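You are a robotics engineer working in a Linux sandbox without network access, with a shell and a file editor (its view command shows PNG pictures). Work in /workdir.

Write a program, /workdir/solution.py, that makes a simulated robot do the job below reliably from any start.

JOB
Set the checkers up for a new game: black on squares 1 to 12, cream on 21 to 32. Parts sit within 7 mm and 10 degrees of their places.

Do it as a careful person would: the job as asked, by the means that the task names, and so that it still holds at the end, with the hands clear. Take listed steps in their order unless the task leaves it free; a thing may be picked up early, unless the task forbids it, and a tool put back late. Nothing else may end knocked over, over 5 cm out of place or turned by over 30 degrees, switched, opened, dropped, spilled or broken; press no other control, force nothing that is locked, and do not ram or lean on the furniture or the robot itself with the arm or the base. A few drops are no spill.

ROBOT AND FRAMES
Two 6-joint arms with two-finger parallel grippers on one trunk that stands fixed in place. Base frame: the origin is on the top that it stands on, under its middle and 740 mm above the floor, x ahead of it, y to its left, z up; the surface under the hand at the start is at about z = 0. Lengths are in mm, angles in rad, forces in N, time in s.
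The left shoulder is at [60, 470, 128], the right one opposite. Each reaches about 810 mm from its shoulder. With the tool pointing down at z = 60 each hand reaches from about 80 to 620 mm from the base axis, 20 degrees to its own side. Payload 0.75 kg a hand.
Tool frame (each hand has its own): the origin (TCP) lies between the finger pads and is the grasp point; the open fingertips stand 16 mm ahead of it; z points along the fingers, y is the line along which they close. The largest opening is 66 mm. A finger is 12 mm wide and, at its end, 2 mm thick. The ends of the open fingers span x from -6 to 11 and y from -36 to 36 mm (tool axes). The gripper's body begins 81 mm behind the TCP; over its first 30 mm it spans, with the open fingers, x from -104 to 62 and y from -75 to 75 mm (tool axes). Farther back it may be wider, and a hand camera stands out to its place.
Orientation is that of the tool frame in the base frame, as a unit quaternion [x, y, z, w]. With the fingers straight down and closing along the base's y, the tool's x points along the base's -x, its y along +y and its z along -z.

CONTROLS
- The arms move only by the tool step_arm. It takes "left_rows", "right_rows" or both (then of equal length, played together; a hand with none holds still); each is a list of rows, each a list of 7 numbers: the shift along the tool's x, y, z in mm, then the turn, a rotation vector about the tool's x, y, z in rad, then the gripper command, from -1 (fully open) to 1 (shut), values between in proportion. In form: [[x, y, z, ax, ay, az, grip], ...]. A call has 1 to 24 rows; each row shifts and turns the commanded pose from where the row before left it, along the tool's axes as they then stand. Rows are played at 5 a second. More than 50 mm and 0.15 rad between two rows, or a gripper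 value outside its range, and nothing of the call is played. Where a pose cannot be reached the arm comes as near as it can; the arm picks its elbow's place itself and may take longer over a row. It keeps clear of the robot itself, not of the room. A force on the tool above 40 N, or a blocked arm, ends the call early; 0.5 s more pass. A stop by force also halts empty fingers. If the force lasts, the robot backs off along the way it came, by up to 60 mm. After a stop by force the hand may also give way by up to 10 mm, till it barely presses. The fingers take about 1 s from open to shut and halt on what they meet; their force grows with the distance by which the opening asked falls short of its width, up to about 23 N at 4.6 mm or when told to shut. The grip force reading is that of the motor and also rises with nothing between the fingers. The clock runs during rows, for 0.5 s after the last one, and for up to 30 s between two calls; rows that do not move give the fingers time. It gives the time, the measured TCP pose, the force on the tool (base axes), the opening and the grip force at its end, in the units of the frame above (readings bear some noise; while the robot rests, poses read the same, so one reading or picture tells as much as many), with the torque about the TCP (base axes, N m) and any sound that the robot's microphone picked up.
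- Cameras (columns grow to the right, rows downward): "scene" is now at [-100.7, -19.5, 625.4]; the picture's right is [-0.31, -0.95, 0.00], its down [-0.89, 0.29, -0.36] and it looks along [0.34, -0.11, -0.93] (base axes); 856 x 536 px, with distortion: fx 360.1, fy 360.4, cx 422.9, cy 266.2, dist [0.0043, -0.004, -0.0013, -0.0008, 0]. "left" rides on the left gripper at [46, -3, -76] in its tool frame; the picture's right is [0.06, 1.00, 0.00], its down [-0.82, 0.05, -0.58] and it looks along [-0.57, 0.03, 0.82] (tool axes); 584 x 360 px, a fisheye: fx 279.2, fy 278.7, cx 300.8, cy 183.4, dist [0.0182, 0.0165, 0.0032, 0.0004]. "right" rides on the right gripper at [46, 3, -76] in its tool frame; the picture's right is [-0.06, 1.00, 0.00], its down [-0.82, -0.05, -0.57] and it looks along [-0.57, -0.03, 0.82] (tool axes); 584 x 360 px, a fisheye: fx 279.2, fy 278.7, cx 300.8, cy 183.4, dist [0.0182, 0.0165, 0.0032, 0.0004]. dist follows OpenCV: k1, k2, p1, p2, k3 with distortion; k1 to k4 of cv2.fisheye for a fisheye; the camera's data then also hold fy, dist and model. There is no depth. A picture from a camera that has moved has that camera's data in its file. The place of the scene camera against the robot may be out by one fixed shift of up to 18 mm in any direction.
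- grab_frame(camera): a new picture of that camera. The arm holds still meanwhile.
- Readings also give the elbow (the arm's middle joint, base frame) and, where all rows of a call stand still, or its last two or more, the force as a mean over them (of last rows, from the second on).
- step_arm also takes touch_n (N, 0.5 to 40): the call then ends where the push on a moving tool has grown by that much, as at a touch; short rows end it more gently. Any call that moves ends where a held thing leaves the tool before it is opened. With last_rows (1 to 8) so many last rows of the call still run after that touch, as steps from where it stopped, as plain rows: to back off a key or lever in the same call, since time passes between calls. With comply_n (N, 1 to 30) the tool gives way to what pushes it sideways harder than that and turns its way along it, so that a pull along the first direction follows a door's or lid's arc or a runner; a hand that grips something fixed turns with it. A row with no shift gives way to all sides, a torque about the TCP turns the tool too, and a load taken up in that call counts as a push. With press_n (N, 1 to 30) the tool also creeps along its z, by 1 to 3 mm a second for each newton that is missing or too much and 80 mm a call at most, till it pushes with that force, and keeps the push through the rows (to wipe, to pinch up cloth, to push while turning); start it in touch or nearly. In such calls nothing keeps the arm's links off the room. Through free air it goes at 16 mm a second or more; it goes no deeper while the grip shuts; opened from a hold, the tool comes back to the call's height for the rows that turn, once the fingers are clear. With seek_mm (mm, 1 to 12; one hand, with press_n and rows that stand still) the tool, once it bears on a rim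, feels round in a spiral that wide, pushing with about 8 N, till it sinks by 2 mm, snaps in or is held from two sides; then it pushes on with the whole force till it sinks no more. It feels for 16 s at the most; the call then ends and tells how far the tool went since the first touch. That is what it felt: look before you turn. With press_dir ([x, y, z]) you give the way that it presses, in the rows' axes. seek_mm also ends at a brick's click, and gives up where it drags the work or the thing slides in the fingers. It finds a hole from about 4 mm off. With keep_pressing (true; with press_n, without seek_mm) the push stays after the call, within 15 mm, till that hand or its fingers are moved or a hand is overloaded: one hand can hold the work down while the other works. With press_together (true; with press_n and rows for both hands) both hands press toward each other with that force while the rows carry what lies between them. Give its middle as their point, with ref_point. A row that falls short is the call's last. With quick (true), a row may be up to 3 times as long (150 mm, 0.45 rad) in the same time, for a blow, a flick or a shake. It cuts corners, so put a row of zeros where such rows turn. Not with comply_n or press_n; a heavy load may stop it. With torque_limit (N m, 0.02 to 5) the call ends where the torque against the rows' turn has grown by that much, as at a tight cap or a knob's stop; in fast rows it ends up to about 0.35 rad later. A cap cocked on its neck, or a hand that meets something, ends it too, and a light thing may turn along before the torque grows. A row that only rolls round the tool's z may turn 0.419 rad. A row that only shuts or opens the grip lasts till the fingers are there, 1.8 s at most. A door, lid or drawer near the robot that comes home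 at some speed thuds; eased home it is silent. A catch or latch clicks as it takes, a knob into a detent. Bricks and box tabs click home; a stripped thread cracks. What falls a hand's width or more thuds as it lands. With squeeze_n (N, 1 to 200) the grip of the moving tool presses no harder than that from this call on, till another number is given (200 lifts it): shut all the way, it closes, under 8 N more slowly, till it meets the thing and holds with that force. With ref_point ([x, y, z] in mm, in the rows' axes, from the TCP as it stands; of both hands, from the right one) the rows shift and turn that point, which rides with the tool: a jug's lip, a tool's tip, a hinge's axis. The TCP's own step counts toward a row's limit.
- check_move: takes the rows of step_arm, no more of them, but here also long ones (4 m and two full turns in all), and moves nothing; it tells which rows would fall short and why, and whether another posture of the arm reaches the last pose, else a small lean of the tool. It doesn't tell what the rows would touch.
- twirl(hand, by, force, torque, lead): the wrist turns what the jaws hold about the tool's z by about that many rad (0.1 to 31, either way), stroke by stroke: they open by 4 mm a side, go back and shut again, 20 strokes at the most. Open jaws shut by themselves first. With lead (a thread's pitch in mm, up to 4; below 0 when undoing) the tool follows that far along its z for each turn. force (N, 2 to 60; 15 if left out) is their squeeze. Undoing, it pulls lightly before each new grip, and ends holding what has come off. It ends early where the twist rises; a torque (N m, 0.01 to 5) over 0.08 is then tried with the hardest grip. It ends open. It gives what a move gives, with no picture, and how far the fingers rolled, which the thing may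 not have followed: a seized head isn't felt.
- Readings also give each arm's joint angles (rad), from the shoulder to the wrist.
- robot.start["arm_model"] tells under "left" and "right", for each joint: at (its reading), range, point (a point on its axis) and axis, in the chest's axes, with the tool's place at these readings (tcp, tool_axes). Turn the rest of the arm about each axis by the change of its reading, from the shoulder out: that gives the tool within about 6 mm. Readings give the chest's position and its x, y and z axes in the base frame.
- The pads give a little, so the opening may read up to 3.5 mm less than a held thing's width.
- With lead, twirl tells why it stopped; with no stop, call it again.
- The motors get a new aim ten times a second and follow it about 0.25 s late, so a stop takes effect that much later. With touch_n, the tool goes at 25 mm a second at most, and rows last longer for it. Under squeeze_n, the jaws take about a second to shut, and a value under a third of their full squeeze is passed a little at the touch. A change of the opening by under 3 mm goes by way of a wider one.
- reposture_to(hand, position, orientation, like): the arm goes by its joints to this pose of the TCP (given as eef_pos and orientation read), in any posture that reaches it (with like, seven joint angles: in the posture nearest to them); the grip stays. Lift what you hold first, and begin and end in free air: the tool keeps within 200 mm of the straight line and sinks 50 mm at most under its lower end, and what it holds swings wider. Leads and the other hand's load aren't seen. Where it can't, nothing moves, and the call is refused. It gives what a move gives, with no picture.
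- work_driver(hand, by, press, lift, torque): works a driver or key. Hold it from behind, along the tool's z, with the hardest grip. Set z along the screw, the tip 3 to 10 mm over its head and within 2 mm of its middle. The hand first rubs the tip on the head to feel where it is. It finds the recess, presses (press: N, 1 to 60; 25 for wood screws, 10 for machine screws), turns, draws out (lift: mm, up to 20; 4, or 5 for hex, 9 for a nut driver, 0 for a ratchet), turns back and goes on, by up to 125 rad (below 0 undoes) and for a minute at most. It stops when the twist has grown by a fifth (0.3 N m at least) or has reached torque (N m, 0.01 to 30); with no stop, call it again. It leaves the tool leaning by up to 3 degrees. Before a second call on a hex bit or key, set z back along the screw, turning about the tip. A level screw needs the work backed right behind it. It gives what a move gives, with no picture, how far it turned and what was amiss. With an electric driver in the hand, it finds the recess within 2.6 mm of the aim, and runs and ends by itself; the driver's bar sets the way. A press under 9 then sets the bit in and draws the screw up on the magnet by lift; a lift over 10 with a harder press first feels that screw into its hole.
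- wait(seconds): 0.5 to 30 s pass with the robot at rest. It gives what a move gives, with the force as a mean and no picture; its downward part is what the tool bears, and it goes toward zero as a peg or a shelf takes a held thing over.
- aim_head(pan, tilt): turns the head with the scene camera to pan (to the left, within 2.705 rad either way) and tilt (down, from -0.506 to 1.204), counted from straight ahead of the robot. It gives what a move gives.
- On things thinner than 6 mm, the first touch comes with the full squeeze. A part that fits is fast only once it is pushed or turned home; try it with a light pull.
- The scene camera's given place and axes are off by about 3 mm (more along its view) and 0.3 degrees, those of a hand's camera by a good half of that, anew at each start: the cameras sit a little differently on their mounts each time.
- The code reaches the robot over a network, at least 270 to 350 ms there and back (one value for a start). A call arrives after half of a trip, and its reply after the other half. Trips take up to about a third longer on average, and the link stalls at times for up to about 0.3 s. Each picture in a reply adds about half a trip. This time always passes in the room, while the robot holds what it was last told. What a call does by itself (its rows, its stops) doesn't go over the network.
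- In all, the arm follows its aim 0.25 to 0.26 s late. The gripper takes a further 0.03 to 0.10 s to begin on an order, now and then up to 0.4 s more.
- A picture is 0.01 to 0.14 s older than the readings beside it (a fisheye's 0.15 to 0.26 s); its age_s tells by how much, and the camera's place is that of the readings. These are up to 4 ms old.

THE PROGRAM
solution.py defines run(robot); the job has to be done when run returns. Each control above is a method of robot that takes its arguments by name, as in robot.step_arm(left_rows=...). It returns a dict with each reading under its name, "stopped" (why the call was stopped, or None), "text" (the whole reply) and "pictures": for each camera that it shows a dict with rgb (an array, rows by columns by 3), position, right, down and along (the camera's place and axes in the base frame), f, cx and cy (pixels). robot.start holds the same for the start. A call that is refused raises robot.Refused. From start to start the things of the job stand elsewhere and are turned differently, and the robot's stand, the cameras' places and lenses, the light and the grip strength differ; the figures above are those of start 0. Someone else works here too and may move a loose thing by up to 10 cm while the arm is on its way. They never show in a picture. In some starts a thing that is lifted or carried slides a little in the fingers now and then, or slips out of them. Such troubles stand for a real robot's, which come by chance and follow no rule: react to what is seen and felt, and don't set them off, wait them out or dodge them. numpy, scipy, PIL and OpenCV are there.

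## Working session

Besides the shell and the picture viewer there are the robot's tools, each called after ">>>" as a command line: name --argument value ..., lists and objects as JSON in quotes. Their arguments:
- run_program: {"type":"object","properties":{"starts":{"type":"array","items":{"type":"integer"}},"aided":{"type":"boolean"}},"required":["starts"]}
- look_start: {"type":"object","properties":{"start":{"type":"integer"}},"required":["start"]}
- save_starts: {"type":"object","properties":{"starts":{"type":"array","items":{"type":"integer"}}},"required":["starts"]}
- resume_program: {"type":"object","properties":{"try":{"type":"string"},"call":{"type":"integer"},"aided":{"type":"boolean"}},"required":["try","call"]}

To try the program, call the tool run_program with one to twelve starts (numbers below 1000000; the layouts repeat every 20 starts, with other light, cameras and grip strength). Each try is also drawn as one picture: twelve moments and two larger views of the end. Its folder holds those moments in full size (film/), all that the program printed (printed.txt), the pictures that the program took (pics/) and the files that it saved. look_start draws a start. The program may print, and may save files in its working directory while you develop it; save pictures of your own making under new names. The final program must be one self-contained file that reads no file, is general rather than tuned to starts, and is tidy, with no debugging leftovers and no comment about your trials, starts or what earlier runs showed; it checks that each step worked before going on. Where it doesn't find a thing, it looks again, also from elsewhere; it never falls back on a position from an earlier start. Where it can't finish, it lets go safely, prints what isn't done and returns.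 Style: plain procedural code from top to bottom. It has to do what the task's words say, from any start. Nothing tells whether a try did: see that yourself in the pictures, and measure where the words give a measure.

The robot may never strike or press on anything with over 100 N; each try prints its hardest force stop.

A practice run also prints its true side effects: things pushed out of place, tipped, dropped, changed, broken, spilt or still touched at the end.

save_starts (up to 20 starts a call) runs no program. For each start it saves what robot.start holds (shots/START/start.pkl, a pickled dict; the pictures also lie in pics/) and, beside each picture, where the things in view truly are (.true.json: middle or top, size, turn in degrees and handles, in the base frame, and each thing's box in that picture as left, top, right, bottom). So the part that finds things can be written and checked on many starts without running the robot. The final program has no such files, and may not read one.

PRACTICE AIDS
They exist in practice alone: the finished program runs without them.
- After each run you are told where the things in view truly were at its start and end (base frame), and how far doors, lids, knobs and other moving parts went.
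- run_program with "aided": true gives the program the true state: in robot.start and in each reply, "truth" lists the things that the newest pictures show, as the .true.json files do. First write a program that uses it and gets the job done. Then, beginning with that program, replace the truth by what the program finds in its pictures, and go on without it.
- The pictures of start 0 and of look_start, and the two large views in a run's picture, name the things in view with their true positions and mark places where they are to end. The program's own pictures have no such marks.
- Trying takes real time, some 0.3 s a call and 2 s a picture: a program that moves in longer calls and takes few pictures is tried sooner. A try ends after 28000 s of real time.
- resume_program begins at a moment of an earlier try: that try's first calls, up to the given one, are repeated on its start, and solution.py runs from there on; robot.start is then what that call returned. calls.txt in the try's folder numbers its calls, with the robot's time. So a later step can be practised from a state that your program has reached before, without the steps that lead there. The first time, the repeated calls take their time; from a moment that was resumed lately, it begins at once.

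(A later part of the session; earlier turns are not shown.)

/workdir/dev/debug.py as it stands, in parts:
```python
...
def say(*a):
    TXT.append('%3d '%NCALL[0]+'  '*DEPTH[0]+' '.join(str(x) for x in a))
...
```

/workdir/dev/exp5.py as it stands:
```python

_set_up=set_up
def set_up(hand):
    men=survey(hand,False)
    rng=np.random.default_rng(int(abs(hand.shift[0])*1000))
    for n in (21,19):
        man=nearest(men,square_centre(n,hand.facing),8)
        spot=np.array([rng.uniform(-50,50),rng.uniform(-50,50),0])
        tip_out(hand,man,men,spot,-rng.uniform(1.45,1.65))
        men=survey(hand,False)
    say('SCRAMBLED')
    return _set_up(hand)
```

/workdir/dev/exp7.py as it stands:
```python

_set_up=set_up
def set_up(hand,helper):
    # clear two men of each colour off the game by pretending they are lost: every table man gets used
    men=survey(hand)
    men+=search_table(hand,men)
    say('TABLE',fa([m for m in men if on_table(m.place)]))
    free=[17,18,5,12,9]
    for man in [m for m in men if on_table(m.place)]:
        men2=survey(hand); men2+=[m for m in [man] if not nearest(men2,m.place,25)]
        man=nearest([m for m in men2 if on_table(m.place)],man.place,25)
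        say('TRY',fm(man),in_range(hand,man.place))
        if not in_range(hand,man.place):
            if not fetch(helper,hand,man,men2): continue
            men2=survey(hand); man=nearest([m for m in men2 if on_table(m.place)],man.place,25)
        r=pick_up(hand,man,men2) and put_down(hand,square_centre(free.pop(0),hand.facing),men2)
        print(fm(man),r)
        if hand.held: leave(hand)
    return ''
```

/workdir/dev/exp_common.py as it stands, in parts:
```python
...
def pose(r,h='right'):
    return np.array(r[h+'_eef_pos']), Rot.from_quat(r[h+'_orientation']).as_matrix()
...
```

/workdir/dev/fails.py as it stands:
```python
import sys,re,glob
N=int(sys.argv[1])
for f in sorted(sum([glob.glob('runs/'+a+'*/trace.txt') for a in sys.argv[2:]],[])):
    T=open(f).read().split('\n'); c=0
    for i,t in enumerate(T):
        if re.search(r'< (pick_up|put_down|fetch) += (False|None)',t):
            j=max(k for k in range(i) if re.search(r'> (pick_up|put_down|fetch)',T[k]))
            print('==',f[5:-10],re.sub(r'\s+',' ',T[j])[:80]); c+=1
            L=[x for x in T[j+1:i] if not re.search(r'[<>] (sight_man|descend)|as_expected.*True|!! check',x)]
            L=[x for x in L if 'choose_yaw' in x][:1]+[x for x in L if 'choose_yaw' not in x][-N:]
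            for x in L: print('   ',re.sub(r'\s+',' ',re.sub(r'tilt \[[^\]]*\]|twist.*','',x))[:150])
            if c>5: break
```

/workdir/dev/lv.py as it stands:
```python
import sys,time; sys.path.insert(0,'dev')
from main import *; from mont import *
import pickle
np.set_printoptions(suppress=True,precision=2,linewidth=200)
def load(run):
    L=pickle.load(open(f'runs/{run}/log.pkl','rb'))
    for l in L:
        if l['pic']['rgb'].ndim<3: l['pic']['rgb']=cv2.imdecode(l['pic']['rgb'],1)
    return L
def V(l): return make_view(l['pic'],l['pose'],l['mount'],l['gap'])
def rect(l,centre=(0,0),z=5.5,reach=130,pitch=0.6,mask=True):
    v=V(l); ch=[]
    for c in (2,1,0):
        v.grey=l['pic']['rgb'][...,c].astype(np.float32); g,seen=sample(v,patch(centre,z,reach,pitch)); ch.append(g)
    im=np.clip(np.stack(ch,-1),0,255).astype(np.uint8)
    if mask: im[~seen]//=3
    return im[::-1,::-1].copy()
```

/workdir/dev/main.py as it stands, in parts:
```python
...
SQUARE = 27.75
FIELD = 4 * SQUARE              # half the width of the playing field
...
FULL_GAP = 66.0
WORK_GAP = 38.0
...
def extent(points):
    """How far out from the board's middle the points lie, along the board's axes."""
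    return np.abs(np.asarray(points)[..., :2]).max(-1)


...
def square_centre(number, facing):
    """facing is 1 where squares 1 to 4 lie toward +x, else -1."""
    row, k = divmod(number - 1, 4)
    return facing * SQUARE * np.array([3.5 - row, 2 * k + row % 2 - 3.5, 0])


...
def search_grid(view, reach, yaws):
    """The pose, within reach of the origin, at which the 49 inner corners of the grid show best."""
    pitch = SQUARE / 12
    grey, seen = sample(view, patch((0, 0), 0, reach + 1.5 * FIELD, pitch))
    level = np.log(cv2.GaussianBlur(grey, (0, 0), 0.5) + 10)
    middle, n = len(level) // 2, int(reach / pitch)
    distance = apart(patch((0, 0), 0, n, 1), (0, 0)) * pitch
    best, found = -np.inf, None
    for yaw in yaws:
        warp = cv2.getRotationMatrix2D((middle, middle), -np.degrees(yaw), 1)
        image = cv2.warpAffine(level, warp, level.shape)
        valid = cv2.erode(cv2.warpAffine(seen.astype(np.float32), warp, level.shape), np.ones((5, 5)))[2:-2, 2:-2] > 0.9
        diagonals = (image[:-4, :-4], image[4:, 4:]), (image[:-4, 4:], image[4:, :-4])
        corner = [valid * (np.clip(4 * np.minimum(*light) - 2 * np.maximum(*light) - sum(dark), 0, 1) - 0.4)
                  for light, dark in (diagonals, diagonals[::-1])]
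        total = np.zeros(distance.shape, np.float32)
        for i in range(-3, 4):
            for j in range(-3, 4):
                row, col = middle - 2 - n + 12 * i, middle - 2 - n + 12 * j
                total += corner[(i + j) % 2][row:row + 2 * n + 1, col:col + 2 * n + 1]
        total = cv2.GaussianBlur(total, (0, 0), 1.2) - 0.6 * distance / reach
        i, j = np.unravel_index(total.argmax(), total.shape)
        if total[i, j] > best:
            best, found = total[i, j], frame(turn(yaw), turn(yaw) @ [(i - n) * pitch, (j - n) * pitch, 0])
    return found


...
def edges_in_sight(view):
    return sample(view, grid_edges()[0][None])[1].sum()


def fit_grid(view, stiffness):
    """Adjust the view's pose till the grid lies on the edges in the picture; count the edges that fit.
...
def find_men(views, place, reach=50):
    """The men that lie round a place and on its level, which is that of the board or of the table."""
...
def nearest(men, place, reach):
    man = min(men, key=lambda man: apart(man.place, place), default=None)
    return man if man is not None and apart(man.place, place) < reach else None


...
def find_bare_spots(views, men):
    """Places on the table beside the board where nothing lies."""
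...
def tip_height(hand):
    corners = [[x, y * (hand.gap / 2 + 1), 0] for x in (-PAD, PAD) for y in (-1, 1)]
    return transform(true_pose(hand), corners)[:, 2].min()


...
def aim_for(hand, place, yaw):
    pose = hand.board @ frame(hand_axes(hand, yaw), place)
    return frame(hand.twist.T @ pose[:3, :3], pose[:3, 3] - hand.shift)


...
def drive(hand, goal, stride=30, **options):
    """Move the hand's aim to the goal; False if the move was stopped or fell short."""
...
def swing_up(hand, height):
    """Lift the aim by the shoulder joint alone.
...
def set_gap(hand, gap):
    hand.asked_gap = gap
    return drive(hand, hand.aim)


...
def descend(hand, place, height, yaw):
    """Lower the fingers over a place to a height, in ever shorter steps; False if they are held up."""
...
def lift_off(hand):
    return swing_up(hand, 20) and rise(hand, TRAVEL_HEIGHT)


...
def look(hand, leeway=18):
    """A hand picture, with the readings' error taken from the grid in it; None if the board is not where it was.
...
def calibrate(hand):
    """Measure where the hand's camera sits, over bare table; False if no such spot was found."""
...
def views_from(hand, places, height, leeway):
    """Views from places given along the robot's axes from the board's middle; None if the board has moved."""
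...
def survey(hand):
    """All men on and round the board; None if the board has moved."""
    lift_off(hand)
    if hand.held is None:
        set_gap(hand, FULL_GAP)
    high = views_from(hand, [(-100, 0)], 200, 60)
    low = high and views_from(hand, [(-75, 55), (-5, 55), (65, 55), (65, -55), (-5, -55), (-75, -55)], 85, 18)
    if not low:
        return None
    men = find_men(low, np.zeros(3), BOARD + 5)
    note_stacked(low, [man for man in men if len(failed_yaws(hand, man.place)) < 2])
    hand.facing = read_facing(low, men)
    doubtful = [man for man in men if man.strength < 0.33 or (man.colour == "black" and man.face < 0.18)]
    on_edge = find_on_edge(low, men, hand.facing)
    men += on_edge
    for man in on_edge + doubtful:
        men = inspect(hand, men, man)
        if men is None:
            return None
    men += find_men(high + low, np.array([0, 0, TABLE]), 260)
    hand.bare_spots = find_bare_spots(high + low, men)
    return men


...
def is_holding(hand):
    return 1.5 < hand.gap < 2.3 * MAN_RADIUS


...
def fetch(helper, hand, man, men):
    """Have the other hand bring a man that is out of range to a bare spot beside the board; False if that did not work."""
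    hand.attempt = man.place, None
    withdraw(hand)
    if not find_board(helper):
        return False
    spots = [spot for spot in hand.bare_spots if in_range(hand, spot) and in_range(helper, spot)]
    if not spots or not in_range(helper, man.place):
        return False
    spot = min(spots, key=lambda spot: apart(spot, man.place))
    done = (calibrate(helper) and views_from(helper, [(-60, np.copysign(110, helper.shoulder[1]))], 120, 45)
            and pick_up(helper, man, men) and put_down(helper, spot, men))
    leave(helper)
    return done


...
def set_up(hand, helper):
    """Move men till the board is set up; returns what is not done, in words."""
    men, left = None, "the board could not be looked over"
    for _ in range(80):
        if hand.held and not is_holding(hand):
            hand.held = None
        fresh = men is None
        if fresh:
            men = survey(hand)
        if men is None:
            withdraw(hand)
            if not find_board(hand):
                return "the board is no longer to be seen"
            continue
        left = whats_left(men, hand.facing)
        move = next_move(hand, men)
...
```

```bash
cd /workdir; cat > dev/exp12.py <<'E'

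CONDS=[(a,b,c,t) for a,b,c in ((4,4,4),(4,4,200),(4,200,200),(7,7,7),(12,12,12)) for t in (2.6,3.8)]
def set_up(hand,helper):
    global SQUEEZE
    men=survey(hand); RES={c:[] for c in CONDS}
    man=nearest(men,square_centre(19,hand.facing),10); home=square_centre(19,hand.facing)+[5,-12,0]
    hand.asked_gap=WORK_GAP; rng=np.random.default_rng(1)
    drive(hand,aim_for(hand,[*man.place[:2],22],0.0)); v=look(hand,45)
    for rep in range(6):
      for c in CONDS:
        SQUEEZE=c[0]
        m=v and nearest([m for m in find_men([v],man.place) if m.colour=='cream'],man.place,20)
        if not m:
            men=survey(hand); man=nearest([m for m in men if m.colour=='cream'],home,30); hand.asked_gap=WORK_GAP
            drive(hand,aim_for(hand,[*man.place[:2],22],0.0)); v=look(hand,45); continue
        man.place=m.place
        descend(hand,man.place+[*rng.normal(0,0.5,2),0],c[3],0.0); swing_up(hand,3)
        s=hand.shift.copy(); set_gap(hand,0); tip=tip_height(hand)
        if c[1]!=c[0]: SQUEEZE=c[1]; set_gap(hand,0)
        swing_up(hand,20); SQUEEZE=c[2]; drive(hand,aim_for(hand,[*home[:2],16],0.0)); g=hand.gap; look(hand,45); d=hand.shift-s
        s=hand.shift.copy(); descend(hand,home,max(2.8,tip+0.3),0.0); swing_up(hand,3); set_gap(hand,WORK_GAP); swing_up(hand,20); v=look(hand,45); e=hand.shift-s
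        man.place=home.copy()
        RES[c].append('%.1f:%.0f/%.0f'%(tip,np.hypot(*d[:2]),np.hypot(*e[:2]))+('' if v and 15<g<23 else '?'))
        say('TRIAL',c,RES[c][-1])
    for c in CONDS: print(c,'  '.join(RES[c]))
    return 'experiment'
E
cat dev/main.py dev/debug.py dev/exp12.py > solution.py
```

```text
(no output)
```

>>> run_program --starts '[79,73,69]'

```text
start 79: the program ran to its end; ended at 1473 s after 1065 calls; force stops 0; side effects: none; picture: runs/028_start79/film.png
truly, at the start (base frame, mm): checker middle [351.0, -262.0, 21.0], turned 4.0 degrees; checker middle [351.0, -206.0, 21.0], turned -68.0 degrees; checker middle [352.0, -151.0, 21.0], turned -33.0 degrees; checker middle [351.0, -95.0, 21.0], turned -170.0 degrees; checker middle [323.0, -178.0, 21.0], turned -28.0 degrees; checker middle [323.0, -123.0, 21.0], turned 18.0 degrees; checker middle [324.0, -68.0, 21.0], turned 91.0 degrees; checker middle [156.0, -234.0, 21.0], turned 104.0 degrees; checker middle [157.0, -178.0, 21.0], turned -132.0 degrees; checker middle [158.0, -123.0, 21.0], turned -86.0 degrees; checker middle [158.0, -68.0, 21.0], turned -5.0 degrees; checker middle [184.0, -262.0, 21.0], turned -61.0 degrees; checker middle [184.0, -151.0, 21.0], turned -107.0 degrees; checker middle [212.0, -178.0, 21.0], turned -17.0 degrees; checker middle [214.0, -68.0, 21.0], turned -79.0 degrees; checker middle [270.0, -234.0, 21.0], turned -128.0 degrees
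truly, at the end (base frame, mm): checker middle [382.0, -245.0, 21.0], turned 7.0 degrees; checker middle [380.0, -190.0, 21.0], turned -65.0 degrees; checker middle [378.0, -134.0, 21.0], turned -30.0 degrees; checker middle [376.0, -79.0, 21.0], turned -168.0 degrees; checker middle [351.0, -163.0, 21.0], turned -25.0 degrees; checker middle [349.0, -108.0, 21.0], turned 20.0 degrees; checker middle [347.0, -52.0, 21.0], turned 94.0 degrees; checker middle [187.0, -225.0, 21.0], turned 106.0 degrees; checker middle [185.0, -170.0, 21.0], turned -129.0 degrees; checker middle [184.0, -115.0, 21.0], turned -83.0 degrees; checker middle [181.0, -59.0, 21.0], turned -3.0 degrees; checker middle [215.0, -252.0, 21.0], turned -59.0 degrees; checker middle [211.0, -141.0, 21.0], turned -104.0 degrees; checker middle [240.0, -168.0, 21.0], turned -14.0 degrees; checker middle [237.0, -57.0, 21.0], turned -77.0 degrees; checker middle [300.0, -221.0, 21.0], turned -126.0 degrees
(4, 4, 4, 2.6) 0.3:1/0  2.3:0/0  3.4:2/0  2.8:4/0  1.1:1/0  2.5:1/0
(4, 4, 4, 3.8) 4.8:1/0  2.0:3/0  4.3:2/1  2.8:2/0  3.8:5/5  4.8:1/3
(4, 4, 200, 2.6) 2.5:1/1  1.8:0/1  1.2:3/0  2.5:3/1  2.5:1/1  1.6:3/0
(4, 4, 200, 3.8) 3.2:2/1  2.7:0/1  5.0:0/2  4.1:4/1  2.1:1/1  2.7:1/1
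(4, 200, 200, 2.6) 2.6:3/1  2.5:0/0  1.3:0/1  2.3:1/1  2.8:0/0  4.7:7/0
(4, 200, 200, 3.8) 4.7:3/2  3.0:4/1  4.5:4/5  3.2:1/2  3.6:5/1  3.2:1/0
(7, 7, 7, 2.6) 0.9:2/1  2.9:11/0  1.9:4/0  0.2:8/0  1.9:4/1  2.0:3/0
(7, 7, 7, 3.8) 3.6:2/12  2.8:1/1  4.2:1/5  2.7:1/1  4.4:1/0  2.8:0/0
(12, 12, 12, 2.6) 0.5:5/0  1.8:1/1  2.1:2/0  3.2:2/1  2.6:4/0  2.4:6/0
(12, 12, 12, 3.8) 2.6:2/0  3.6:3/0  4.1:2/2  3.5:2/0  2.9:1/0  3.4:6/0
Not done: experiment.
calls 1065 surveys 1 picks 0 fails 0 cpu 52

start 73: the program ran to its end; ended at 1517 s after 1072 calls; force stops 0; side effects: none; picture: runs/028_start73/film.png
truly, at the start (base frame, mm): checker middle [351.0, -262.0, 21.0], turned 4.0 degrees; checker middle [351.0, -206.0, 21.0], turned -68.0 degrees; checker middle [351.0, -151.0, 21.0], turned -33.0 degrees; checker middle [351.0, -95.0, 21.0], turned -170.0 degrees; checker middle [323.0, -179.0, 21.0], turned -28.0 degrees; checker middle [323.0, -123.0, 21.0], turned 18.0 degrees; checker middle [324.0, -68.0, 21.0], turned 91.0 degrees; checker middle [156.0, -234.0, 21.0], turned 104.0 degrees; checker middle [157.0, -179.0, 21.0], turned -132.0 degrees; checker middle [158.0, -123.0, 21.0], turned -86.0 degrees; checker middle [158.0, -68.0, 21.0], turned -5.0 degrees; checker middle [184.0, -262.0, 21.0], turned -61.0 degrees; checker middle [184.0, -151.0, 21.0], turned -107.0 degrees; checker middle [212.0, -179.0, 21.0], turned -17.0 degrees; checker middle [214.0, -68.0, 21.0], turned -79.0 degrees; checker middle [270.0, -234.0, 21.0], turned -128.0 degrees
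truly, at the end (base frame, mm): checker middle [388.0, -234.0, 21.0], turned 4.0 degrees; checker middle [387.0, -179.0, 21.0], turned -67.0 degrees; checker middle [388.0, -123.0, 21.0], turned -32.0 degrees; checker middle [387.0, -68.0, 21.0], turned -170.0 degrees; checker middle [360.0, -151.0, 21.0], turned -27.0 degrees; checker middle [359.0, -96.0, 21.0], turned 18.0 degrees; checker middle [359.0, -40.0, 21.0], turned 92.0 degrees; checker middle [193.0, -207.0, 21.0], turned 104.0 degrees; checker middle [194.0, -152.0, 21.0], turned -131.0 degrees; checker middle [194.0, -97.0, 21.0], turned -85.0 degrees; checker middle [194.0, -41.0, 21.0], turned -5.0 degrees; checker middle [220.0, -235.0, 21.0], turned -61.0 degrees; checker middle [220.0, -124.0, 21.0], turned -106.0 degrees; checker middle [245.0, -155.0, 21.0], turned -16.0 degrees; checker middle [250.0, -41.0, 21.0], turned -79.0 degrees; checker middle [307.0, -207.0, 21.0], turned -128.0 degrees
(4, 4, 4, 2.6) 1.5:1/0  1.2:3/1  1.3:0/1  2.5:2/1  2.8:2/0  1.9:2/0
(4, 4, 4, 3.8) 2.0:3/1  3.5:5/1  3.5:4/0  3.1:2/1  3.3:4/0  2.1:6/0
(4, 4, 200, 2.6) 1.8:2/1  1.3:8/1  2.0:1/1  2.9:5/1  2.3:17/1  1.5:2/1
(4, 4, 200, 3.8) 3.6:1/0  3.3:3/1  3.3:1/1  0.9:1/1  3.4:0/1  2.7:1/1
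(4, 200, 200, 2.6) 4.4:1/1  2.1:8/1  2.0:3/1  2.3:2/1  1.8:1/1  1.7:1/1
(4, 200, 200, 3.8) 2.4:11/1  2.9:1/1  2.9:1/1  4.2:5/11  2.9:7/1  3.5:1/1
(7, 7, 7, 2.6) 1.2:5/1  3.0:1/1  3.2:2/1  1.5:12/2  0.7:5/0  3.0:3/0
(7, 7, 7, 3.8) 3.2:1/1  3.2:1/0  2.1:2/0  2.0:4/0  3.0:5/1  3.4:1/0
(12, 12, 12, 2.6) 1.9:2/1  1.2:0/1  1.7:0/1  2.6:1/1  2.7:5/1  2.4:1/1
(12, 12, 12, 3.8) 3.3:4/0  4.0:0/12  2.6:4/1  2.8:1/1  3.9:2/0  3.8:3/3
Not done: experiment.
calls 1072 surveys 1 picks 0 fails 0 cpu 55

start 69: the program ran to its end; ended at 1459 s after 1071 calls; force stops 0; side effects: none; picture: runs/028_start69/film.png
truly, at the start (base frame, mm): checker middle [351.0, -262.0, 21.0], turned 4.0 degrees; checker middle [351.0, -206.0, 21.0], turned -68.0 degrees; checker middle [351.0, -151.0, 21.0], turned -33.0 degrees; checker middle [351.0, -95.0, 21.0], turned -170.0 degrees; checker middle [323.0, -179.0, 21.0], turned -28.0 degrees; checker middle [323.0, -123.0, 21.0], turned 18.0 degrees; checker middle [324.0, -68.0, 21.0], turned 91.0 degrees; checker middle [156.0, -234.0, 21.0], turned 104.0 degrees; checker middle [157.0, -179.0, 21.0], turned -132.0 degrees; checker middle [158.0, -123.0, 21.0], turned -86.0 degrees; checker middle [158.0, -68.0, 21.0], turned -5.0 degrees; checker middle [184.0, -262.0, 21.0], turned -61.0 degrees; checker middle [184.0, -151.0, 21.0], turned -107.0 degrees; checker middle [212.0, -179.0, 21.0], turned -17.0 degrees; checker middle [214.0, -68.0, 21.0], turned -79.0 degrees; checker middle [270.0, -234.0, 21.0], turned -128.0 degrees
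truly, at the end (base frame, mm): checker middle [385.0, -233.0, 21.0], turned 6.0 degrees; checker middle [383.0, -178.0, 21.0], turned -66.0 degrees; checker middle [383.0, -123.0, 21.0], turned -31.0 degrees; checker middle [381.0, -67.0, 21.0], turned -169.0 degrees; checker middle [355.0, -151.0, 21.0], turned -26.0 degrees; checker middle [354.0, -95.0, 21.0], turned 19.0 degrees; checker middle [353.0, -40.0, 21.0], turned 93.0 degrees; checker middle [189.0, -210.0, 21.0], turned 105.0 degrees; checker middle [189.0, -154.0, 21.0], turned -130.0 degrees; checker middle [189.0, -99.0, 21.0], turned -84.0 degrees; checker middle [187.0, -43.0, 21.0], turned -4.0 degrees; checker middle [217.0, -237.0, 21.0], turned -60.0 degrees; checker middle [215.0, -126.0, 21.0], turned -105.0 degrees; checker middle [244.0, -153.0, 21.0], turned -15.0 degrees; checker middle [243.0, -42.0, 21.0], turned -78.0 degrees; checker middle [303.0, -207.0, 21.0], turned -127.0 degrees
(4, 4, 4, 2.6) 1.0:1/1  1.5:0/1  1.5:3/1  2.9:2/0  2.2:2/1  1.3:0/0
(4, 4, 4, 3.8) 3.2:3/1  2.6:2/1  3.1:1/0  3.4:0/1  1.9:0/0  2.3:1/0
(4, 4, 200, 2.6) 1.1:5/1  2.9:3/0  2.3:3/1  2.2:0/1  3.9:1/1  2.0:2/1
(4, 4, 200, 3.8) 2.7:5/1  3.5:2/2  2.8:0/1  2.8:3/1  4.6:7/4  3.5:1/1
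(4, 200, 200, 2.6) 0.6:0/0  1.7:4/1  3.1:1/0  0.9:3/1  1.4:1/1  1.8:0/1
(4, 200, 200, 3.8) 2.7:2/1  2.7:3/1  2.4:1/1  2.9:1/1  3.0:1/1  1.8:1/0
(7, 7, 7, 2.6) 1.4:1/1  2.0:3/1  0.6:12/0  0.9:2/0  2.5:9/1  3.9:2/0
(7, 7, 7, 3.8) 4.0:0/5  2.3:3/2  2.8:2/0  3.0:18/1  1.2:1/0  2.2:5/0
(12, 12, 12, 2.6) 1.6:4/1  2.6:5/0  1.9:2/0  1.6:1/0  2.8:6/0  2.8:1/0
(12, 12, 12, 3.8) 2.7:2/0  2.4:1/1  4.0:1/1  3.5:0/0  3.1:5/0  1.3:0/1
Not done: experiment.
calls 1071 surveys 1 picks 0 fails 0 cpu 50
```

```bash
cd /workdir; python - <<'E'
s=open('dev/main.py').read()
s=s.replace('''    """All men on and round the board; None if the board has moved."""
    lift_off(hand)
    if hand.held is None:
        set_gap(hand, FULL_GAP)
''','''    """All men on and round the board, and the one in the hand; None if the board has moved."""
    lift_off(hand)
    if not (hand.held and is_holding(hand)):
        hand.held = None
        set_gap(hand, FULL_GAP)
''')
s=s.replace('''    hand.bare_spots = find_bare_spots(high + low, men)
    return men
''','''    hand.bare_spots = find_bare_spots(high + low, men)
    return men + [hand.held] if hand.held else men
''')
s=s.replace('''        if hand.held and not is_holding(hand):
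            hand.held = None
        fresh = men is None
''','''        fresh = men is None
''')
open('dev/main.py','w').write(s)
E
cat dev/main.py dev/debug.py dev/exp7.py > solution.py
```

```text
(no output)
```

>>> run_program --starts '[0,14,5,52,56]'

```text
start 0: the program ran to its end; ended at 418 s after 296 calls; force stops 0; side effects: none; picture: runs/029_start0/film.png
truly, at the start (base frame, mm): checker middle [351.0, -262.0, 21.0], turned 4.0 degrees; checker middle [351.0, -206.0, 21.0], turned -68.0 degrees; checker middle [352.0, -151.0, 21.0], turned -33.0 degrees; checker middle [351.0, -95.0, 21.0], turned -170.0 degrees; checker middle [323.0, -178.0, 21.0], turned -28.0 degrees; checker middle [323.0, -123.0, 21.0], turned 18.0 degrees; checker middle [324.0, -68.0, 21.0], turned 91.0 degrees; checker middle [156.0, -234.0, 21.0], turned 104.0 degrees; checker middle [157.0, -178.0, 21.0], turned -132.0 degrees; checker middle [158.0, -123.0, 21.0], turned -86.0 degrees; checker middle [158.0, -68.0, 21.0], turned -5.0 degrees; checker middle [184.0, -262.0, 21.0], turned -61.0 degrees; checker middle [184.0, -151.0, 21.0], turned -107.0 degrees; checker middle [212.0, -178.0, 21.0], turned -17.0 degrees; checker middle [214.0, -68.0, 21.0], turned -79.0 degrees; checker middle [270.0, -234.0, 21.0], turned -128.0 degrees
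truly, at the end (base frame, mm): checker middle [351.0, -262.0, 21.0], turned 4.0 degrees; checker middle [351.0, -206.0, 21.0], turned -68.0 degrees; checker middle [352.0, -151.0, 21.0], turned -33.0 degrees; checker middle [351.0, -95.0, 21.0], turned -170.0 degrees; checker middle [323.0, -178.0, 21.0], turned -28.0 degrees; checker middle [323.0, -123.0, 21.0], turned 18.0 degrees; checker middle [324.0, -68.0, 21.0], turned 91.0 degrees; checker middle [156.0, -234.0, 21.0], turned 104.0 degrees; checker middle [157.0, -178.0, 21.0], turned -132.0 degrees; checker middle [158.0, -123.0, 21.0], turned -86.0 degrees; checker middle [158.0, -68.0, 21.0], turned -5.0 degrees; checker middle [184.0, -262.0, 21.0], turned -61.0 degrees; checker middle [184.0, -151.0, 21.0], turned -107.0 degrees; checker middle [212.0, -178.0, 21.0], turned -17.0 degrees; checker middle [214.0, -68.0, 21.0], turned -79.0 degrees; checker middle [270.0, -234.0, 21.0], turned -128.0 degrees
c(-15.4,-97.4,0|0.65,0.51) True
b(-12.9,-40.7,0|0.62,0.36) True
c(67.3,-69.1,0|0.29,0.50) True
The checkers are set up.
calls 296 surveys 5 picks 4 fails 0 cpu 71

start 14: the program ran to its end; ended at 508 s after 346 calls; force stops 0; side effects: none; picture: runs/029_start14/film.png
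truly, at the start (base frame, mm): checker middle [351.0, -262.0, 21.0], turned 4.0 degrees; checker middle [351.0, -206.0, 21.0], turned -68.0 degrees; checker middle [351.0, -151.0, 21.0], turned -33.0 degrees; checker middle [351.0, -95.0, 21.0], turned -170.0 degrees; checker middle [323.0, -179.0, 21.0], turned -28.0 degrees; checker middle [323.0, -123.0, 21.0], turned 18.0 degrees; checker middle [324.0, -68.0, 21.0], turned 91.0 degrees; checker middle [156.0, -234.0, 21.0], turned 104.0 degrees; checker middle [157.0, -179.0, 21.0], turned -132.0 degrees; checker middle [158.0, -123.0, 21.0], turned -86.0 degrees; checker middle [158.0, -68.0, 21.0], turned -5.0 degrees; checker middle [184.0, -262.0, 21.0], turned -61.0 degrees; checker middle [184.0, -151.0, 21.0], turned -107.0 degrees; checker middle [212.0, -179.0, 21.0], turned -17.0 degrees; checker middle [214.0, -68.0, 21.0], turned -79.0 degrees; checker middle [270.0, -234.0, 21.0], turned -128.0 degrees
truly, at the end (base frame, mm): checker middle [351.0, -262.0, 21.0], turned 4.0 degrees; checker middle [351.0, -207.0, 21.0], turned -68.0 degrees; checker middle [351.0, -151.0, 21.0], turned -33.0 degrees; checker middle [351.0, -96.0, 21.0], turned -170.0 degrees; checker middle [323.0, -179.0, 21.0], turned -28.0 degrees; checker middle [323.0, -123.0, 21.0], turned 18.0 degrees; checker middle [324.0, -68.0, 21.0], turned 91.0 degrees; checker middle [156.0, -234.0, 21.0], turned 104.0 degrees; checker middle [157.0, -179.0, 21.0], turned -132.0 degrees; checker middle [158.0, -123.0, 21.0], turned -86.0 degrees; checker middle [158.0, -68.0, 21.0], turned -5.0 degrees; checker middle [183.0, -262.0, 21.0], turned -61.0 degrees; checker middle [184.0, -151.0, 21.0], turned -107.0 degrees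; checker middle [212.0, -179.0, 21.0], turned -17.0 degrees; checker middle [214.0, -68.0, 21.0], turned -79.0 degrees; checker middle [270.0, -234.0, 21.0], turned -128.0 degrees
c(-11.7,-94.9,0|0.80,0.44) True
c(-14.7,-40.9,0|0.32,0.48) True
b(69.5,-69.6,0|0.58,0.41) True
The checkers are set up.
calls 346 surveys 6 picks 5 fails 0 cpu 81

start 5: the program ran to its end; ended at 405 s after 281 calls; force stops 0; side effects: none; picture: runs/029_start5/film.png
truly, at the start (base frame, mm): checker middle [351.0, -262.0, 21.0], turned 4.0 degrees; checker middle [351.0, -206.0, 21.0], turned -68.0 degrees; checker middle [352.0, -151.0, 21.0], turned -33.0 degrees; checker middle [351.0, -95.0, 21.0], turned -170.0 degrees; checker middle [323.0, -178.0, 21.0], turned -28.0 degrees; checker middle [323.0, -123.0, 21.0], turned 18.0 degrees; checker middle [324.0, -68.0, 21.0], turned 91.0 degrees; checker middle [156.0, -234.0, 21.0], turned 104.0 degrees; checker middle [157.0, -178.0, 21.0], turned -132.0 degrees; checker middle [158.0, -123.0, 21.0], turned -86.0 degrees; checker middle [158.0, -68.0, 21.0], turned -5.0 degrees; checker middle [184.0, -262.0, 21.0], turned -61.0 degrees; checker middle [184.0, -151.0, 21.0], turned -107.0 degrees; checker middle [212.0, -178.0, 21.0], turned -17.0 degrees; checker middle [214.0, -68.0, 21.0], turned -79.0 degrees; checker middle [270.0, -234.0, 21.0], turned -128.0 degrees
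truly, at the end (base frame, mm): checker middle [351.0, -262.0, 21.0], turned 4.0 degrees; checker middle [351.0, -206.0, 21.0], turned -68.0 degrees; checker middle [352.0, -151.0, 21.0], turned -33.0 degrees; checker middle [351.0, -95.0, 21.0], turned -170.0 degrees; checker middle [323.0, -178.0, 21.0], turned -28.0 degrees; checker middle [323.0, -123.0, 21.0], turned 18.0 degrees; checker middle [324.0, -68.0, 21.0], turned 91.0 degrees; checker middle [156.0, -234.0, 21.0], turned 104.0 degrees; checker middle [157.0, -178.0, 21.0], turned -132.0 degrees; checker middle [158.0, -123.0, 21.0], turned -86.0 degrees; checker middle [158.0, -68.0, 21.0], turned -5.0 degrees; checker middle [184.0, -262.0, 21.0], turned -61.0 degrees; checker middle [184.0, -151.0, 21.0], turned -107.0 degrees; checker middle [212.0, -178.0, 21.0], turned -17.0 degrees; checker middle [214.0, -68.0, 21.0], turned -79.0 degrees; checker middle [270.0, -234.0, 21.0], turned -128.0 degrees
c(-13.9,-96.6,0|0.81,0.45) True
c(-15.4,-41.3,0|0.79,0.41) True
b(68.2,-69.6,0|0.48,0.39) True
The checkers are set up.
calls 281 surveys 5 picks 4 fails 0 cpu 67

start 52: the program ran to its end; ended at 315 s after 215 calls; force stops 0; side effects: none; picture: runs/029_start52/film.png
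truly, at the start (base frame, mm): checker middle [351.0, -312.0, 21.0], turned 4.0 degrees; checker middle [351.0, -256.0, 21.0], turned -68.0 degrees; checker middle [352.0, -201.0, 21.0], turned -33.0 degrees; checker middle [351.0, -145.0, 21.0], turned -170.0 degrees; checker middle [323.0, -228.0, 21.0], turned -28.0 degrees; checker middle [323.0, -173.0, 21.0], turned 18.0 degrees; checker middle [324.0, -118.0, 21.0], turned 91.0 degrees; checker middle [156.0, -284.0, 21.0], turned 104.0 degrees; checker middle [157.0, -228.0, 21.0], turned -132.0 degrees; checker middle [158.0, -173.0, 21.0], turned -86.0 degrees; checker middle [158.0, -118.0, 21.0], turned -5.0 degrees; checker middle [184.0, -312.0, 21.0], turned -61.0 degrees; checker middle [184.0, -201.0, 21.0], turned -107.0 degrees; checker middle [212.0, -228.0, 21.0], turned -17.0 degrees; checker middle [214.0, -118.0, 21.0], turned -79.0 degrees; checker middle [270.0, -284.0, 21.0], turned -128.0 degrees
truly, at the end (base frame, mm): checker middle [351.0, -312.0, 21.0], turned 4.0 degrees; checker middle [351.0, -256.0, 21.0], turned -68.0 degrees; checker middle [352.0, -201.0, 21.0], turned -33.0 degrees; checker middle [351.0, -145.0, 21.0], turned -170.0 degrees; checker middle [324.0, -229.0, 21.0], turned -28.0 degrees; checker middle [323.0, -173.0, 21.0], turned 18.0 degrees; checker middle [324.0, -118.0, 21.0], turned 91.0 degrees; checker middle [156.0, -284.0, 21.0], turned 104.0 degrees; checker middle [158.0, -229.0, 21.0], turned -132.0 degrees; checker middle [158.0, -173.0, 21.0], turned -86.0 degrees; checker middle [158.0, -118.0, 21.0], turned -5.0 degrees; checker middle [184.0, -312.0, 21.0], turned -61.0 degrees; checker middle [184.0, -201.0, 21.0], turned -107.0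 degrees; checker middle [212.0, -229.0, 21.0], turned -17.0 degrees; checker middle [214.0, -118.0, 21.0], turned -79.0 degrees; checker middle [270.0, -284.0, 21.0], turned -128.0 degrees
b(-14.2,-97.5,0|0.46,0.30) True
c(-13.0,-42.1,0|0.41,0.47) True
c(68.8,-69.5,0|0.52,0.48) True
The checkers are set up.
calls 215 surveys 4 picks 3 fails 0 cpu 57

start 56: the program ran to its end; ended at 290 s after 190 calls; force stops 0; side effects: none; picture: runs/029_start56/film.png
truly, at the start (base frame, mm): checker middle [451.0, -262.0, 21.0], turned 4.0 degrees; checker middle [451.0, -206.0, 21.0], turned -68.0 degrees; checker middle [451.0, -151.0, 21.0], turned -33.0 degrees; checker middle [451.0, -96.0, 21.0], turned -170.0 degrees; checker middle [423.0, -179.0, 21.0], turned -28.0 degrees; checker middle [423.0, -123.0, 21.0], turned 18.0 degrees; checker middle [424.0, -68.0, 21.0], turned 91.0 degrees; checker middle [256.0, -234.0, 21.0], turned 104.0 degrees; checker middle [257.0, -179.0, 21.0], turned -132.0 degrees; checker middle [258.0, -123.0, 21.0], turned -86.0 degrees; checker middle [258.0, -68.0, 21.0], turned -5.0 degrees; checker middle [284.0, -262.0, 21.0], turned -61.0 degrees; checker middle [284.0, -151.0, 21.0], turned -107.0 degrees; checker middle [312.0, -179.0, 21.0], turned -17.0 degrees; checker middle [314.0, -68.0, 21.0], turned -79.0 degrees; checker middle [370.0, -234.0, 21.0], turned -128.0 degrees
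truly, at the end (base frame, mm): checker middle [451.0, -262.0, 21.0], turned 4.0 degrees; checker middle [451.0, -206.0, 21.0], turned -68.0 degrees; checker middle [452.0, -151.0, 21.0], turned -33.0 degrees; checker middle [451.0, -96.0, 21.0], turned -170.0 degrees; checker middle [424.0, -179.0, 21.0], turned -28.0 degrees; checker middle [423.0, -123.0, 21.0], turned 18.0 degrees; checker middle [424.0, -68.0, 21.0], turned 91.0 degrees; checker middle [257.0, -234.0, 21.0], turned 104.0 degrees; checker middle [258.0, -179.0, 21.0], turned -132.0 degrees; checker middle [258.0, -124.0, 21.0], turned -85.0 degrees; checker middle [258.0, -68.0, 21.0], turned -5.0 degrees; checker middle [284.0, -262.0, 21.0], turned -61.0 degrees; checker middle [284.0, -151.0, 21.0], turned -107.0 degrees; checker middle [313.0, -179.0, 21.0], turned -17.0 degrees; checker middle [314.0, -68.0, 21.0], turned -79.0 degrees; checker middle [370.0, -234.0, 21.0], turned -128.0 degrees
c(-13.9,-97.1,0|0.32,0.29) False
c(-15.4,-41.7,0|0.57,0.47) True
The checkers are set up.
calls 190 surveys 4 picks 2 fails 1 cpu 56
```

```bash
cd /workdir; grep -h "TABLE\|TRY" runs/029_start*/trace.txt | cut -c1-200; python dev/fails.py 14 029_start56 | cut -c1-190
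```

```text
 35 TABLE [c(-83.7,189.4,-18|0.64,0.41) b(-4.0,259.3,-18|0.40,0.20) c(119.3,-139.1,-18|0.32,0.20)]
 60 TRY c(-83.6,188.6,-18|0.65,0.42) True
117 TRY b(-4.1,259.4,-18|0.40,0.23) False
259 TRY c(119.8,-139.6,-18|0.29,0.17) True
 35 TABLE [c(158.7,172.5,-18|0.46,0.19) c(136.9,-89.0,-18|0.27,0.23) b(-23.9,305.9,-18|0.41,0.12)]
 58 TRY c(158.3,172.5,-18|0.39,0.13) False
187 TRY c(137.4,-89.3,-18|0.32,0.24) True
244 TRY b(-23.9,305.9,-18|0.41,0.12) False
 35 TABLE [c(7.6,-144.8,-18|0.80,0.62) c(46.7,245.7,-18|0.70,0.49) b(-180.0,102.6,-18|0.48,0.29)]
 58 TRY c(7.7,-144.7,-18|0.81,0.64) True
114 TRY c(46.7,245.7,-18|0.71,0.54) False
244 TRY b(-180.0,102.6,-18|0.48,0.29) True
 37 TABLE [b(164.1,142.0,-18|0.53,0.00) c(118.5,-143.4,-18|0.41,0.15) c(38.2,222.5,-18|0.40,0.11)]
 60 TRY b(164.5,142.7,-18|0.46,0.08) True
120 TRY c(118.6,-143.3,-18|0.41,0.16) True
179 TRY c(38.7,224.3,-18|0.52,0.24) True
 35 TABLE [b(-16.7,226.0,-18|0.60,0.37) c(112.1,-139.5,-18|0.35,0.27) c(-155.2,86.5,-18|0.57,0.33)]
 58 TRY b(-16.4,225.3,-18|0.49,0.12) False
 96 TRY c(112.0,-139.4,-18|0.32,0.22) True
152 TRY c(-155.2,86.5,-18|0.57,0.33) True
== 029_start56 113 > put_down [-13.9 -97.1 0. ]
    114 choose_yaw [-13.9 -97.1 0. ] = 1.57
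    117 drive [ 1.4 -24.8 0.8] -> at [-18.1 -99.7 28.6] tip 28.4 lag [-4.1 0.7 -3.4] gap 20.4 push -1.0 
    118 drive [ 4.1 -0.7 -13.9] -> at [ -11. -100.1 23. ] tip 22.9 lag [-1.1 1.1 4.9] gap 20.4 push 2.1 
    119 drive [ -3. -0.3 -10.1] -> at [ -12.7 -101.9 13.4] tip 13.3 lag [ 0.2 -0.4 5.4] gap 20.4 push 2.6 
    120 drive [-1.3 1.5 -3.4] -> at [ -13.4 -102. 10.2] tip 10.1 lag [ 0.8 -2. 5.6] gap 20.4 push 2.7 
    121 drive [-0.6 1.6 -1.5] -> at [ -14.2 -101. 7.3] tip 7.2 lag [ 0.6 -2.6 4.2] gap 20.4 push 2.3 
    122 look #25 n 88 at [ -13.4 -101.5 7. ] tip 6.9 dshift [ 0.4 -0.1 0.2] 
    122 held_offset view [-3.3 -0.1 -0. ] = [-3.2 0.1 -0. ]
    123 drive [-0.4 1.1 -2.9] -> at [-12.4 -99.2 5.6] tip 5.6 lag [ 2.4 -1.7 5.2] gap 20.4 push 2.9 
    124 drive [-1.3 -1.2 -2. ] -> at [-14.2 -99.5 3.3] tip 3.3 lag [ 1.9 -0.8 4.9] gap 20.4 push 1.8 
    125 drive [0.8 0.6 3. ] -> at [-14.7 -99.8 2.6] tip 2.6 lag [ 0.7 -1.7 1.2] gap 20.4 push -0.9 
    126 drive [0. 0. 0.] -> at [-14.9 -99.9 2.5] tip 2.5 lag [ 0.5 -1.8 1.1] gap 37.6 push 0.2 
    127 drive [ 4.7 3.4 20.2] -> at [-12.2 -97.4 17.6] tip 16.8 lag [-1.5 -2.6 -4. ] gap 37.6 push -2.8 
    128 drive [ 0. 0. 10.4] -> at [-14. -98.8 25.7] tip 25.0 lag [-3.4 -4. -6.3] gap 37.6 push -5.0 
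    129 look #26 LOST n 163 at [-13.7 -99.3 25.8] tip 25.1 dshift [0. 0. 0.] 
```

View /workdir/runs/029_start56/film.png

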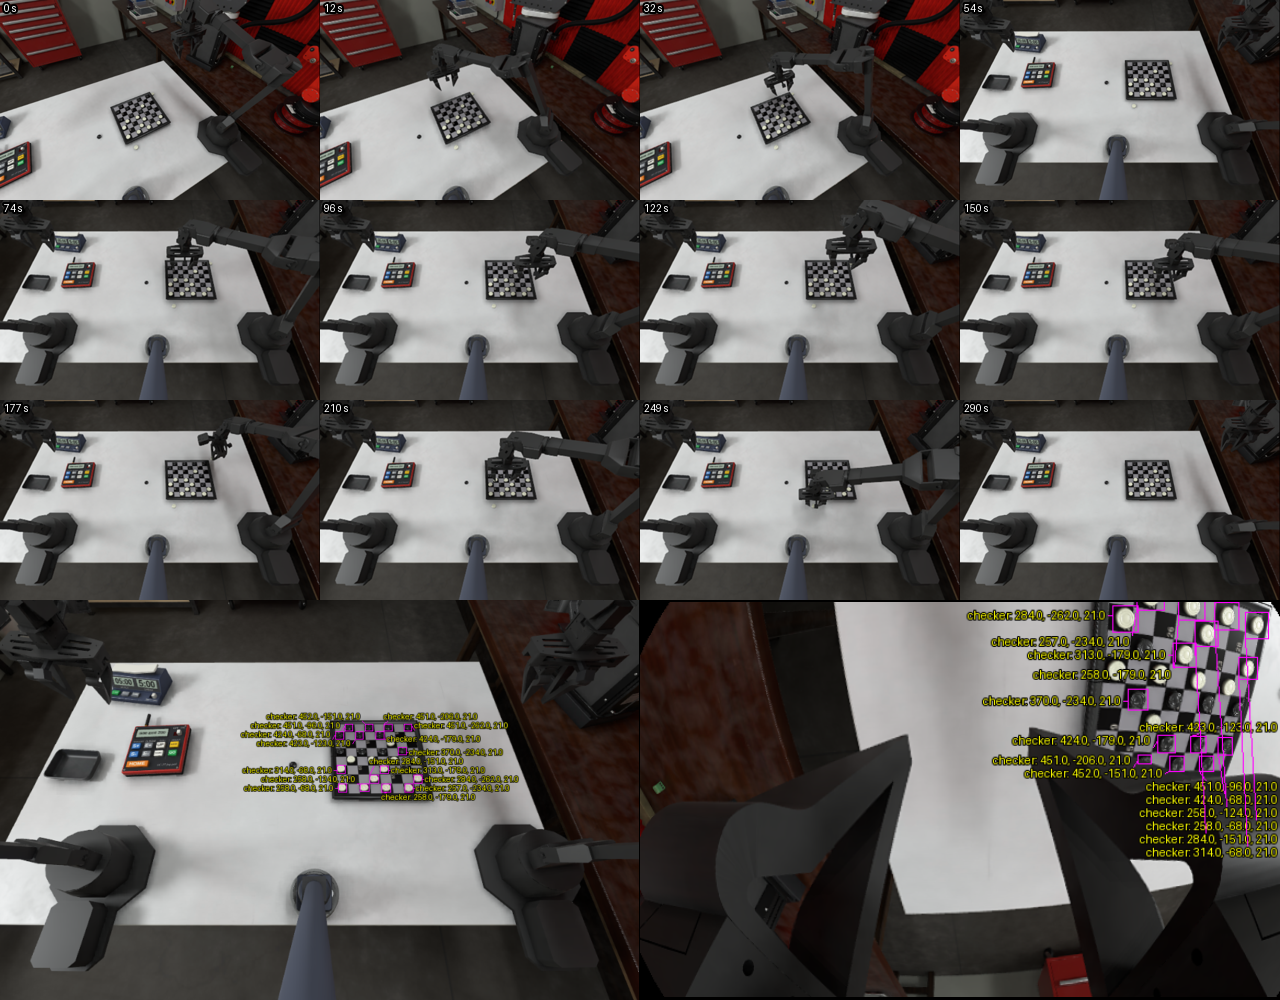

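```bash
cd /workdir; awk '$1>=56 && $1<=74' runs/029_start56/trace.txt | grep -v "drive\|look\|find_men \[0" | cut -c1-170 | head -20; cat > dev/t31.py <<'E'
from lv import *
import glob,os,inspect as I,main
src=I.getsource(main.search_grid).replace("        i, j = np.unravel","        TOT[0]=total+0.6*distance/reach\n        i, j = np.unravel")
TOT=[None]; exec(src)
rng=np.random.default_rng(0)
def margin(v):
    search_grid(v,2.2*SQUARE,[0]); T=TOT[0]; n=len(T)//2
    sc=lambda a,b:T[n+12*a-1:n+12*a+2,n+12*b-1:n+12*b+2].max()
    return max(sc(a,b) for a in range(-2,3) for b in range(-2,3) if (a+b)%2==0 and (a or b))-sc(0,0)
M=[];A=[]
for d in sorted(glob.glob('runs/027*')+glob.glob('runs/029*')):
    run=os.path.basename(d)
    for i,l in enumerate(load(run)):
        v=V(l); pinch=(v.pose@np.linalg.inv(l['mount']))[:3,3]
        if edges_in_sight(v)<60 or extent(pinch)>=FIELD+5: continue
        if not l['ok']: fit_grid(v,10)
        M.append(margin(v))
        if M[-1]>0.2: print(run,i,l['ok'],'%.2f'%M[-1],pinch)
        a=np.array([[2,0],[-2,0],[0,2],[0,-2],[1,1],[1,-1],[-1,1],[-1,-1]][rng.integers(8)])
        v.pose=v.pose.copy(); v.pose[:2,3]+=a*SQUARE
        if edges_in_sight(v)>=60: A.append(margin(v))
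M,A=np.array(M),np.array(A)
for t in (0.2,0.4,0.6,0.8,1,1.3,1.6,2): print(t,'alarm %d/%d'%((M>t).sum(),len(M)),'miss %d/%d'%((A<t).sum(),len(A)))
E
python dev/t31.py | tail -24
```

```text
 58    find_on_edge 1 = []
 58   find_men [  0.   0. -18.] = [b(-16.4,225.3,-18|0.49,0.12) c(111.3,-139.1,-18|0.36,0.22)]
 58   bare 170,-100 170,-50 170,0 170,50 170,100 50,170 0,170 -50,170 -100,170 -100,-170 -50,-170 50,-170
 58 < survey  = [c(-97.5,-66.3,0|0.79,0.52) c(-95.7,44.5,0|0.77,0.45) c(-70.3,16.9,0|0.77,0.48) c(-70.3,-93.9,0|0.77,0.46) c(42.8,-38.7,0|0.76,0.46) c(-13.6,16.9,0|0.76,0
 58 TRY b(-16.4,225.3,-18|0.49,0.12) False
 58 > fetch   b(-16.4,225.3,-18|0.49,0.12)
 61    find_board  = True
 62   !! check left hand would fall short: row 9, 10, 11, 12, 13 (row 9: the arm is stretched; short by 36.0 mm and 0.0 rad; no clear posture reaches the last pose from h
 63   !! check left hand would fall short: row 9, 10, 11, 12, 13, 14 (row 9: the arm is stretched; short by 36.0 mm and 0.0 rad; no clear posture reaches the last pose fr
 64   !! check left hand would fall short: row 9, 10, 11, 12 (row 9: the arm is stretched; short by 35.0 mm and 0.0 rad; no clear posture reaches the last pose from here)
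 65   !! check left hand would fall short: row 8, 9, 10, 11, 12, 13 (row 8: the arm is stretched; short by 19.0 mm and 0.0 rad; no clear posture reaches the last pose fro
 66   !! check left hand would fall short: row 9, 10, 11, 12, 13, 14, 15, 16, 17 (row 9: the arm is stretched; short by 13.0 mm and 0.0 rad; no clear posture reaches the 
 69    measure_mount  = pose[ 45.1  -1.5 -92. ]
 69    calibrate  = True
 70   !! check left hand would fall short: row 3 (row 3: the arm is stretched; short by 21.0 mm and 0.0 rad; no clear posture reaches the last pose from here; it does wit
 73 < fetch  = []
 73 > survey 
027_start64 28 True 0.23 [ 59.59 -52.9   81.37]
027_start64 29 True 0.21 [ -3.2  -54.67  81.  ]
027_start65 20 True 0.24 [ 40.42 -96.48   8.37]
027_start65 23 True 0.24 [13.63 99.41  8.67]
027_start65 45 True 0.22 [ 40.   -41.48   9.11]
027_start67 20 True 0.29 [ 40.7  -97.08   8.78]
027_start67 23 True 0.22 [15.59 98.84  9.33]
027_start67 45 False 0.43 [ 40.14 -41.88   8.47]
027_start69 23 True 0.25 [15.7  99.51  6.77]
027_start73 24 True 0.24 [14.56 98.73  7.37]
027_start74 18 True 0.25 [ 16.11 100.5    7.6 ]
027_start79 23 True 0.25 [15.35 99.58  8.41]
029_start0 20 True 0.37 [-13.16 -97.88  28.95]
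029_start5 19 True 0.25 [-11.21 -94.59  26.13]
029_start52 20 True 0.25 [-11.44 -94.25  29.48]
029_start56 26 False 0.79 [-13.73 -99.28  25.85]
0.2 alarm 21/771 miss 8/750
0.4 alarm 2/771 miss 16/750
0.6 alarm 1/771 miss 25/750
0.8 alarm 0/771 miss 33/750
1 alarm 0/771 miss 47/750
1.3 alarm 0/771 miss 66/750
1.6 alarm 0/771 miss 106/750
2 alarm 0/771 miss 190/750
```

```bash
cd /workdir; python - <<'E'
s=open('dev/main.py').read()
old='''    done = (calibrate(helper) and views_from(helper, [(-60, np.copysign(110, helper.shoulder[1]))], 120, 45)
'''
new='''    side = np.sign(helper.shoulder[1])
    done = (calibrate(helper) and views_from(helper, [(-100, 150 * side), (-60, 110 * side)], 100, 45)
'''
assert old in s
s=s.replace(old,new)
open('dev/main.py','w').write(s)
s=open('dev/exp5.py').read()
s=s.replace('def set_up(hand):','def set_up(hand,helper):').replace('survey(hand,False)','survey(hand)').replace('_set_up(hand)','_set_up(hand,helper)')
open('dev/exp5.py','w').write(s)
E
cat dev/scramble.py
```

```text
def tip_out(hand,man,men,spot,roll,height=85):
    if not pick_up(hand,man,men):
        set_gap(hand,WORK_GAP); lift_off(hand); hand.held=None; return False
    travel(hand,spot,height+15)
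    g=aim_for(hand,[*spot[:2],height],0.0); g[:3,:3]=g[:3,:3]@Rotation.from_rotvec([roll,0,0]).as_matrix()
    if not within_reach(hand,g): say('no reach')
    drive(hand,g); set_gap(hand,FULL_GAP); hand.held=None
    g=g.copy(); g[:3,3]-=45*g[:3,2]; drive(hand,g)
    drive(hand,aim_for(hand,[*spot[:2],110],0.0))
    return True
```

```bash
cd /workdir; cat dev/main.py dev/debug.py dev/scramble.py dev/exp5.py > solution.py
```

```text
(no output)
```

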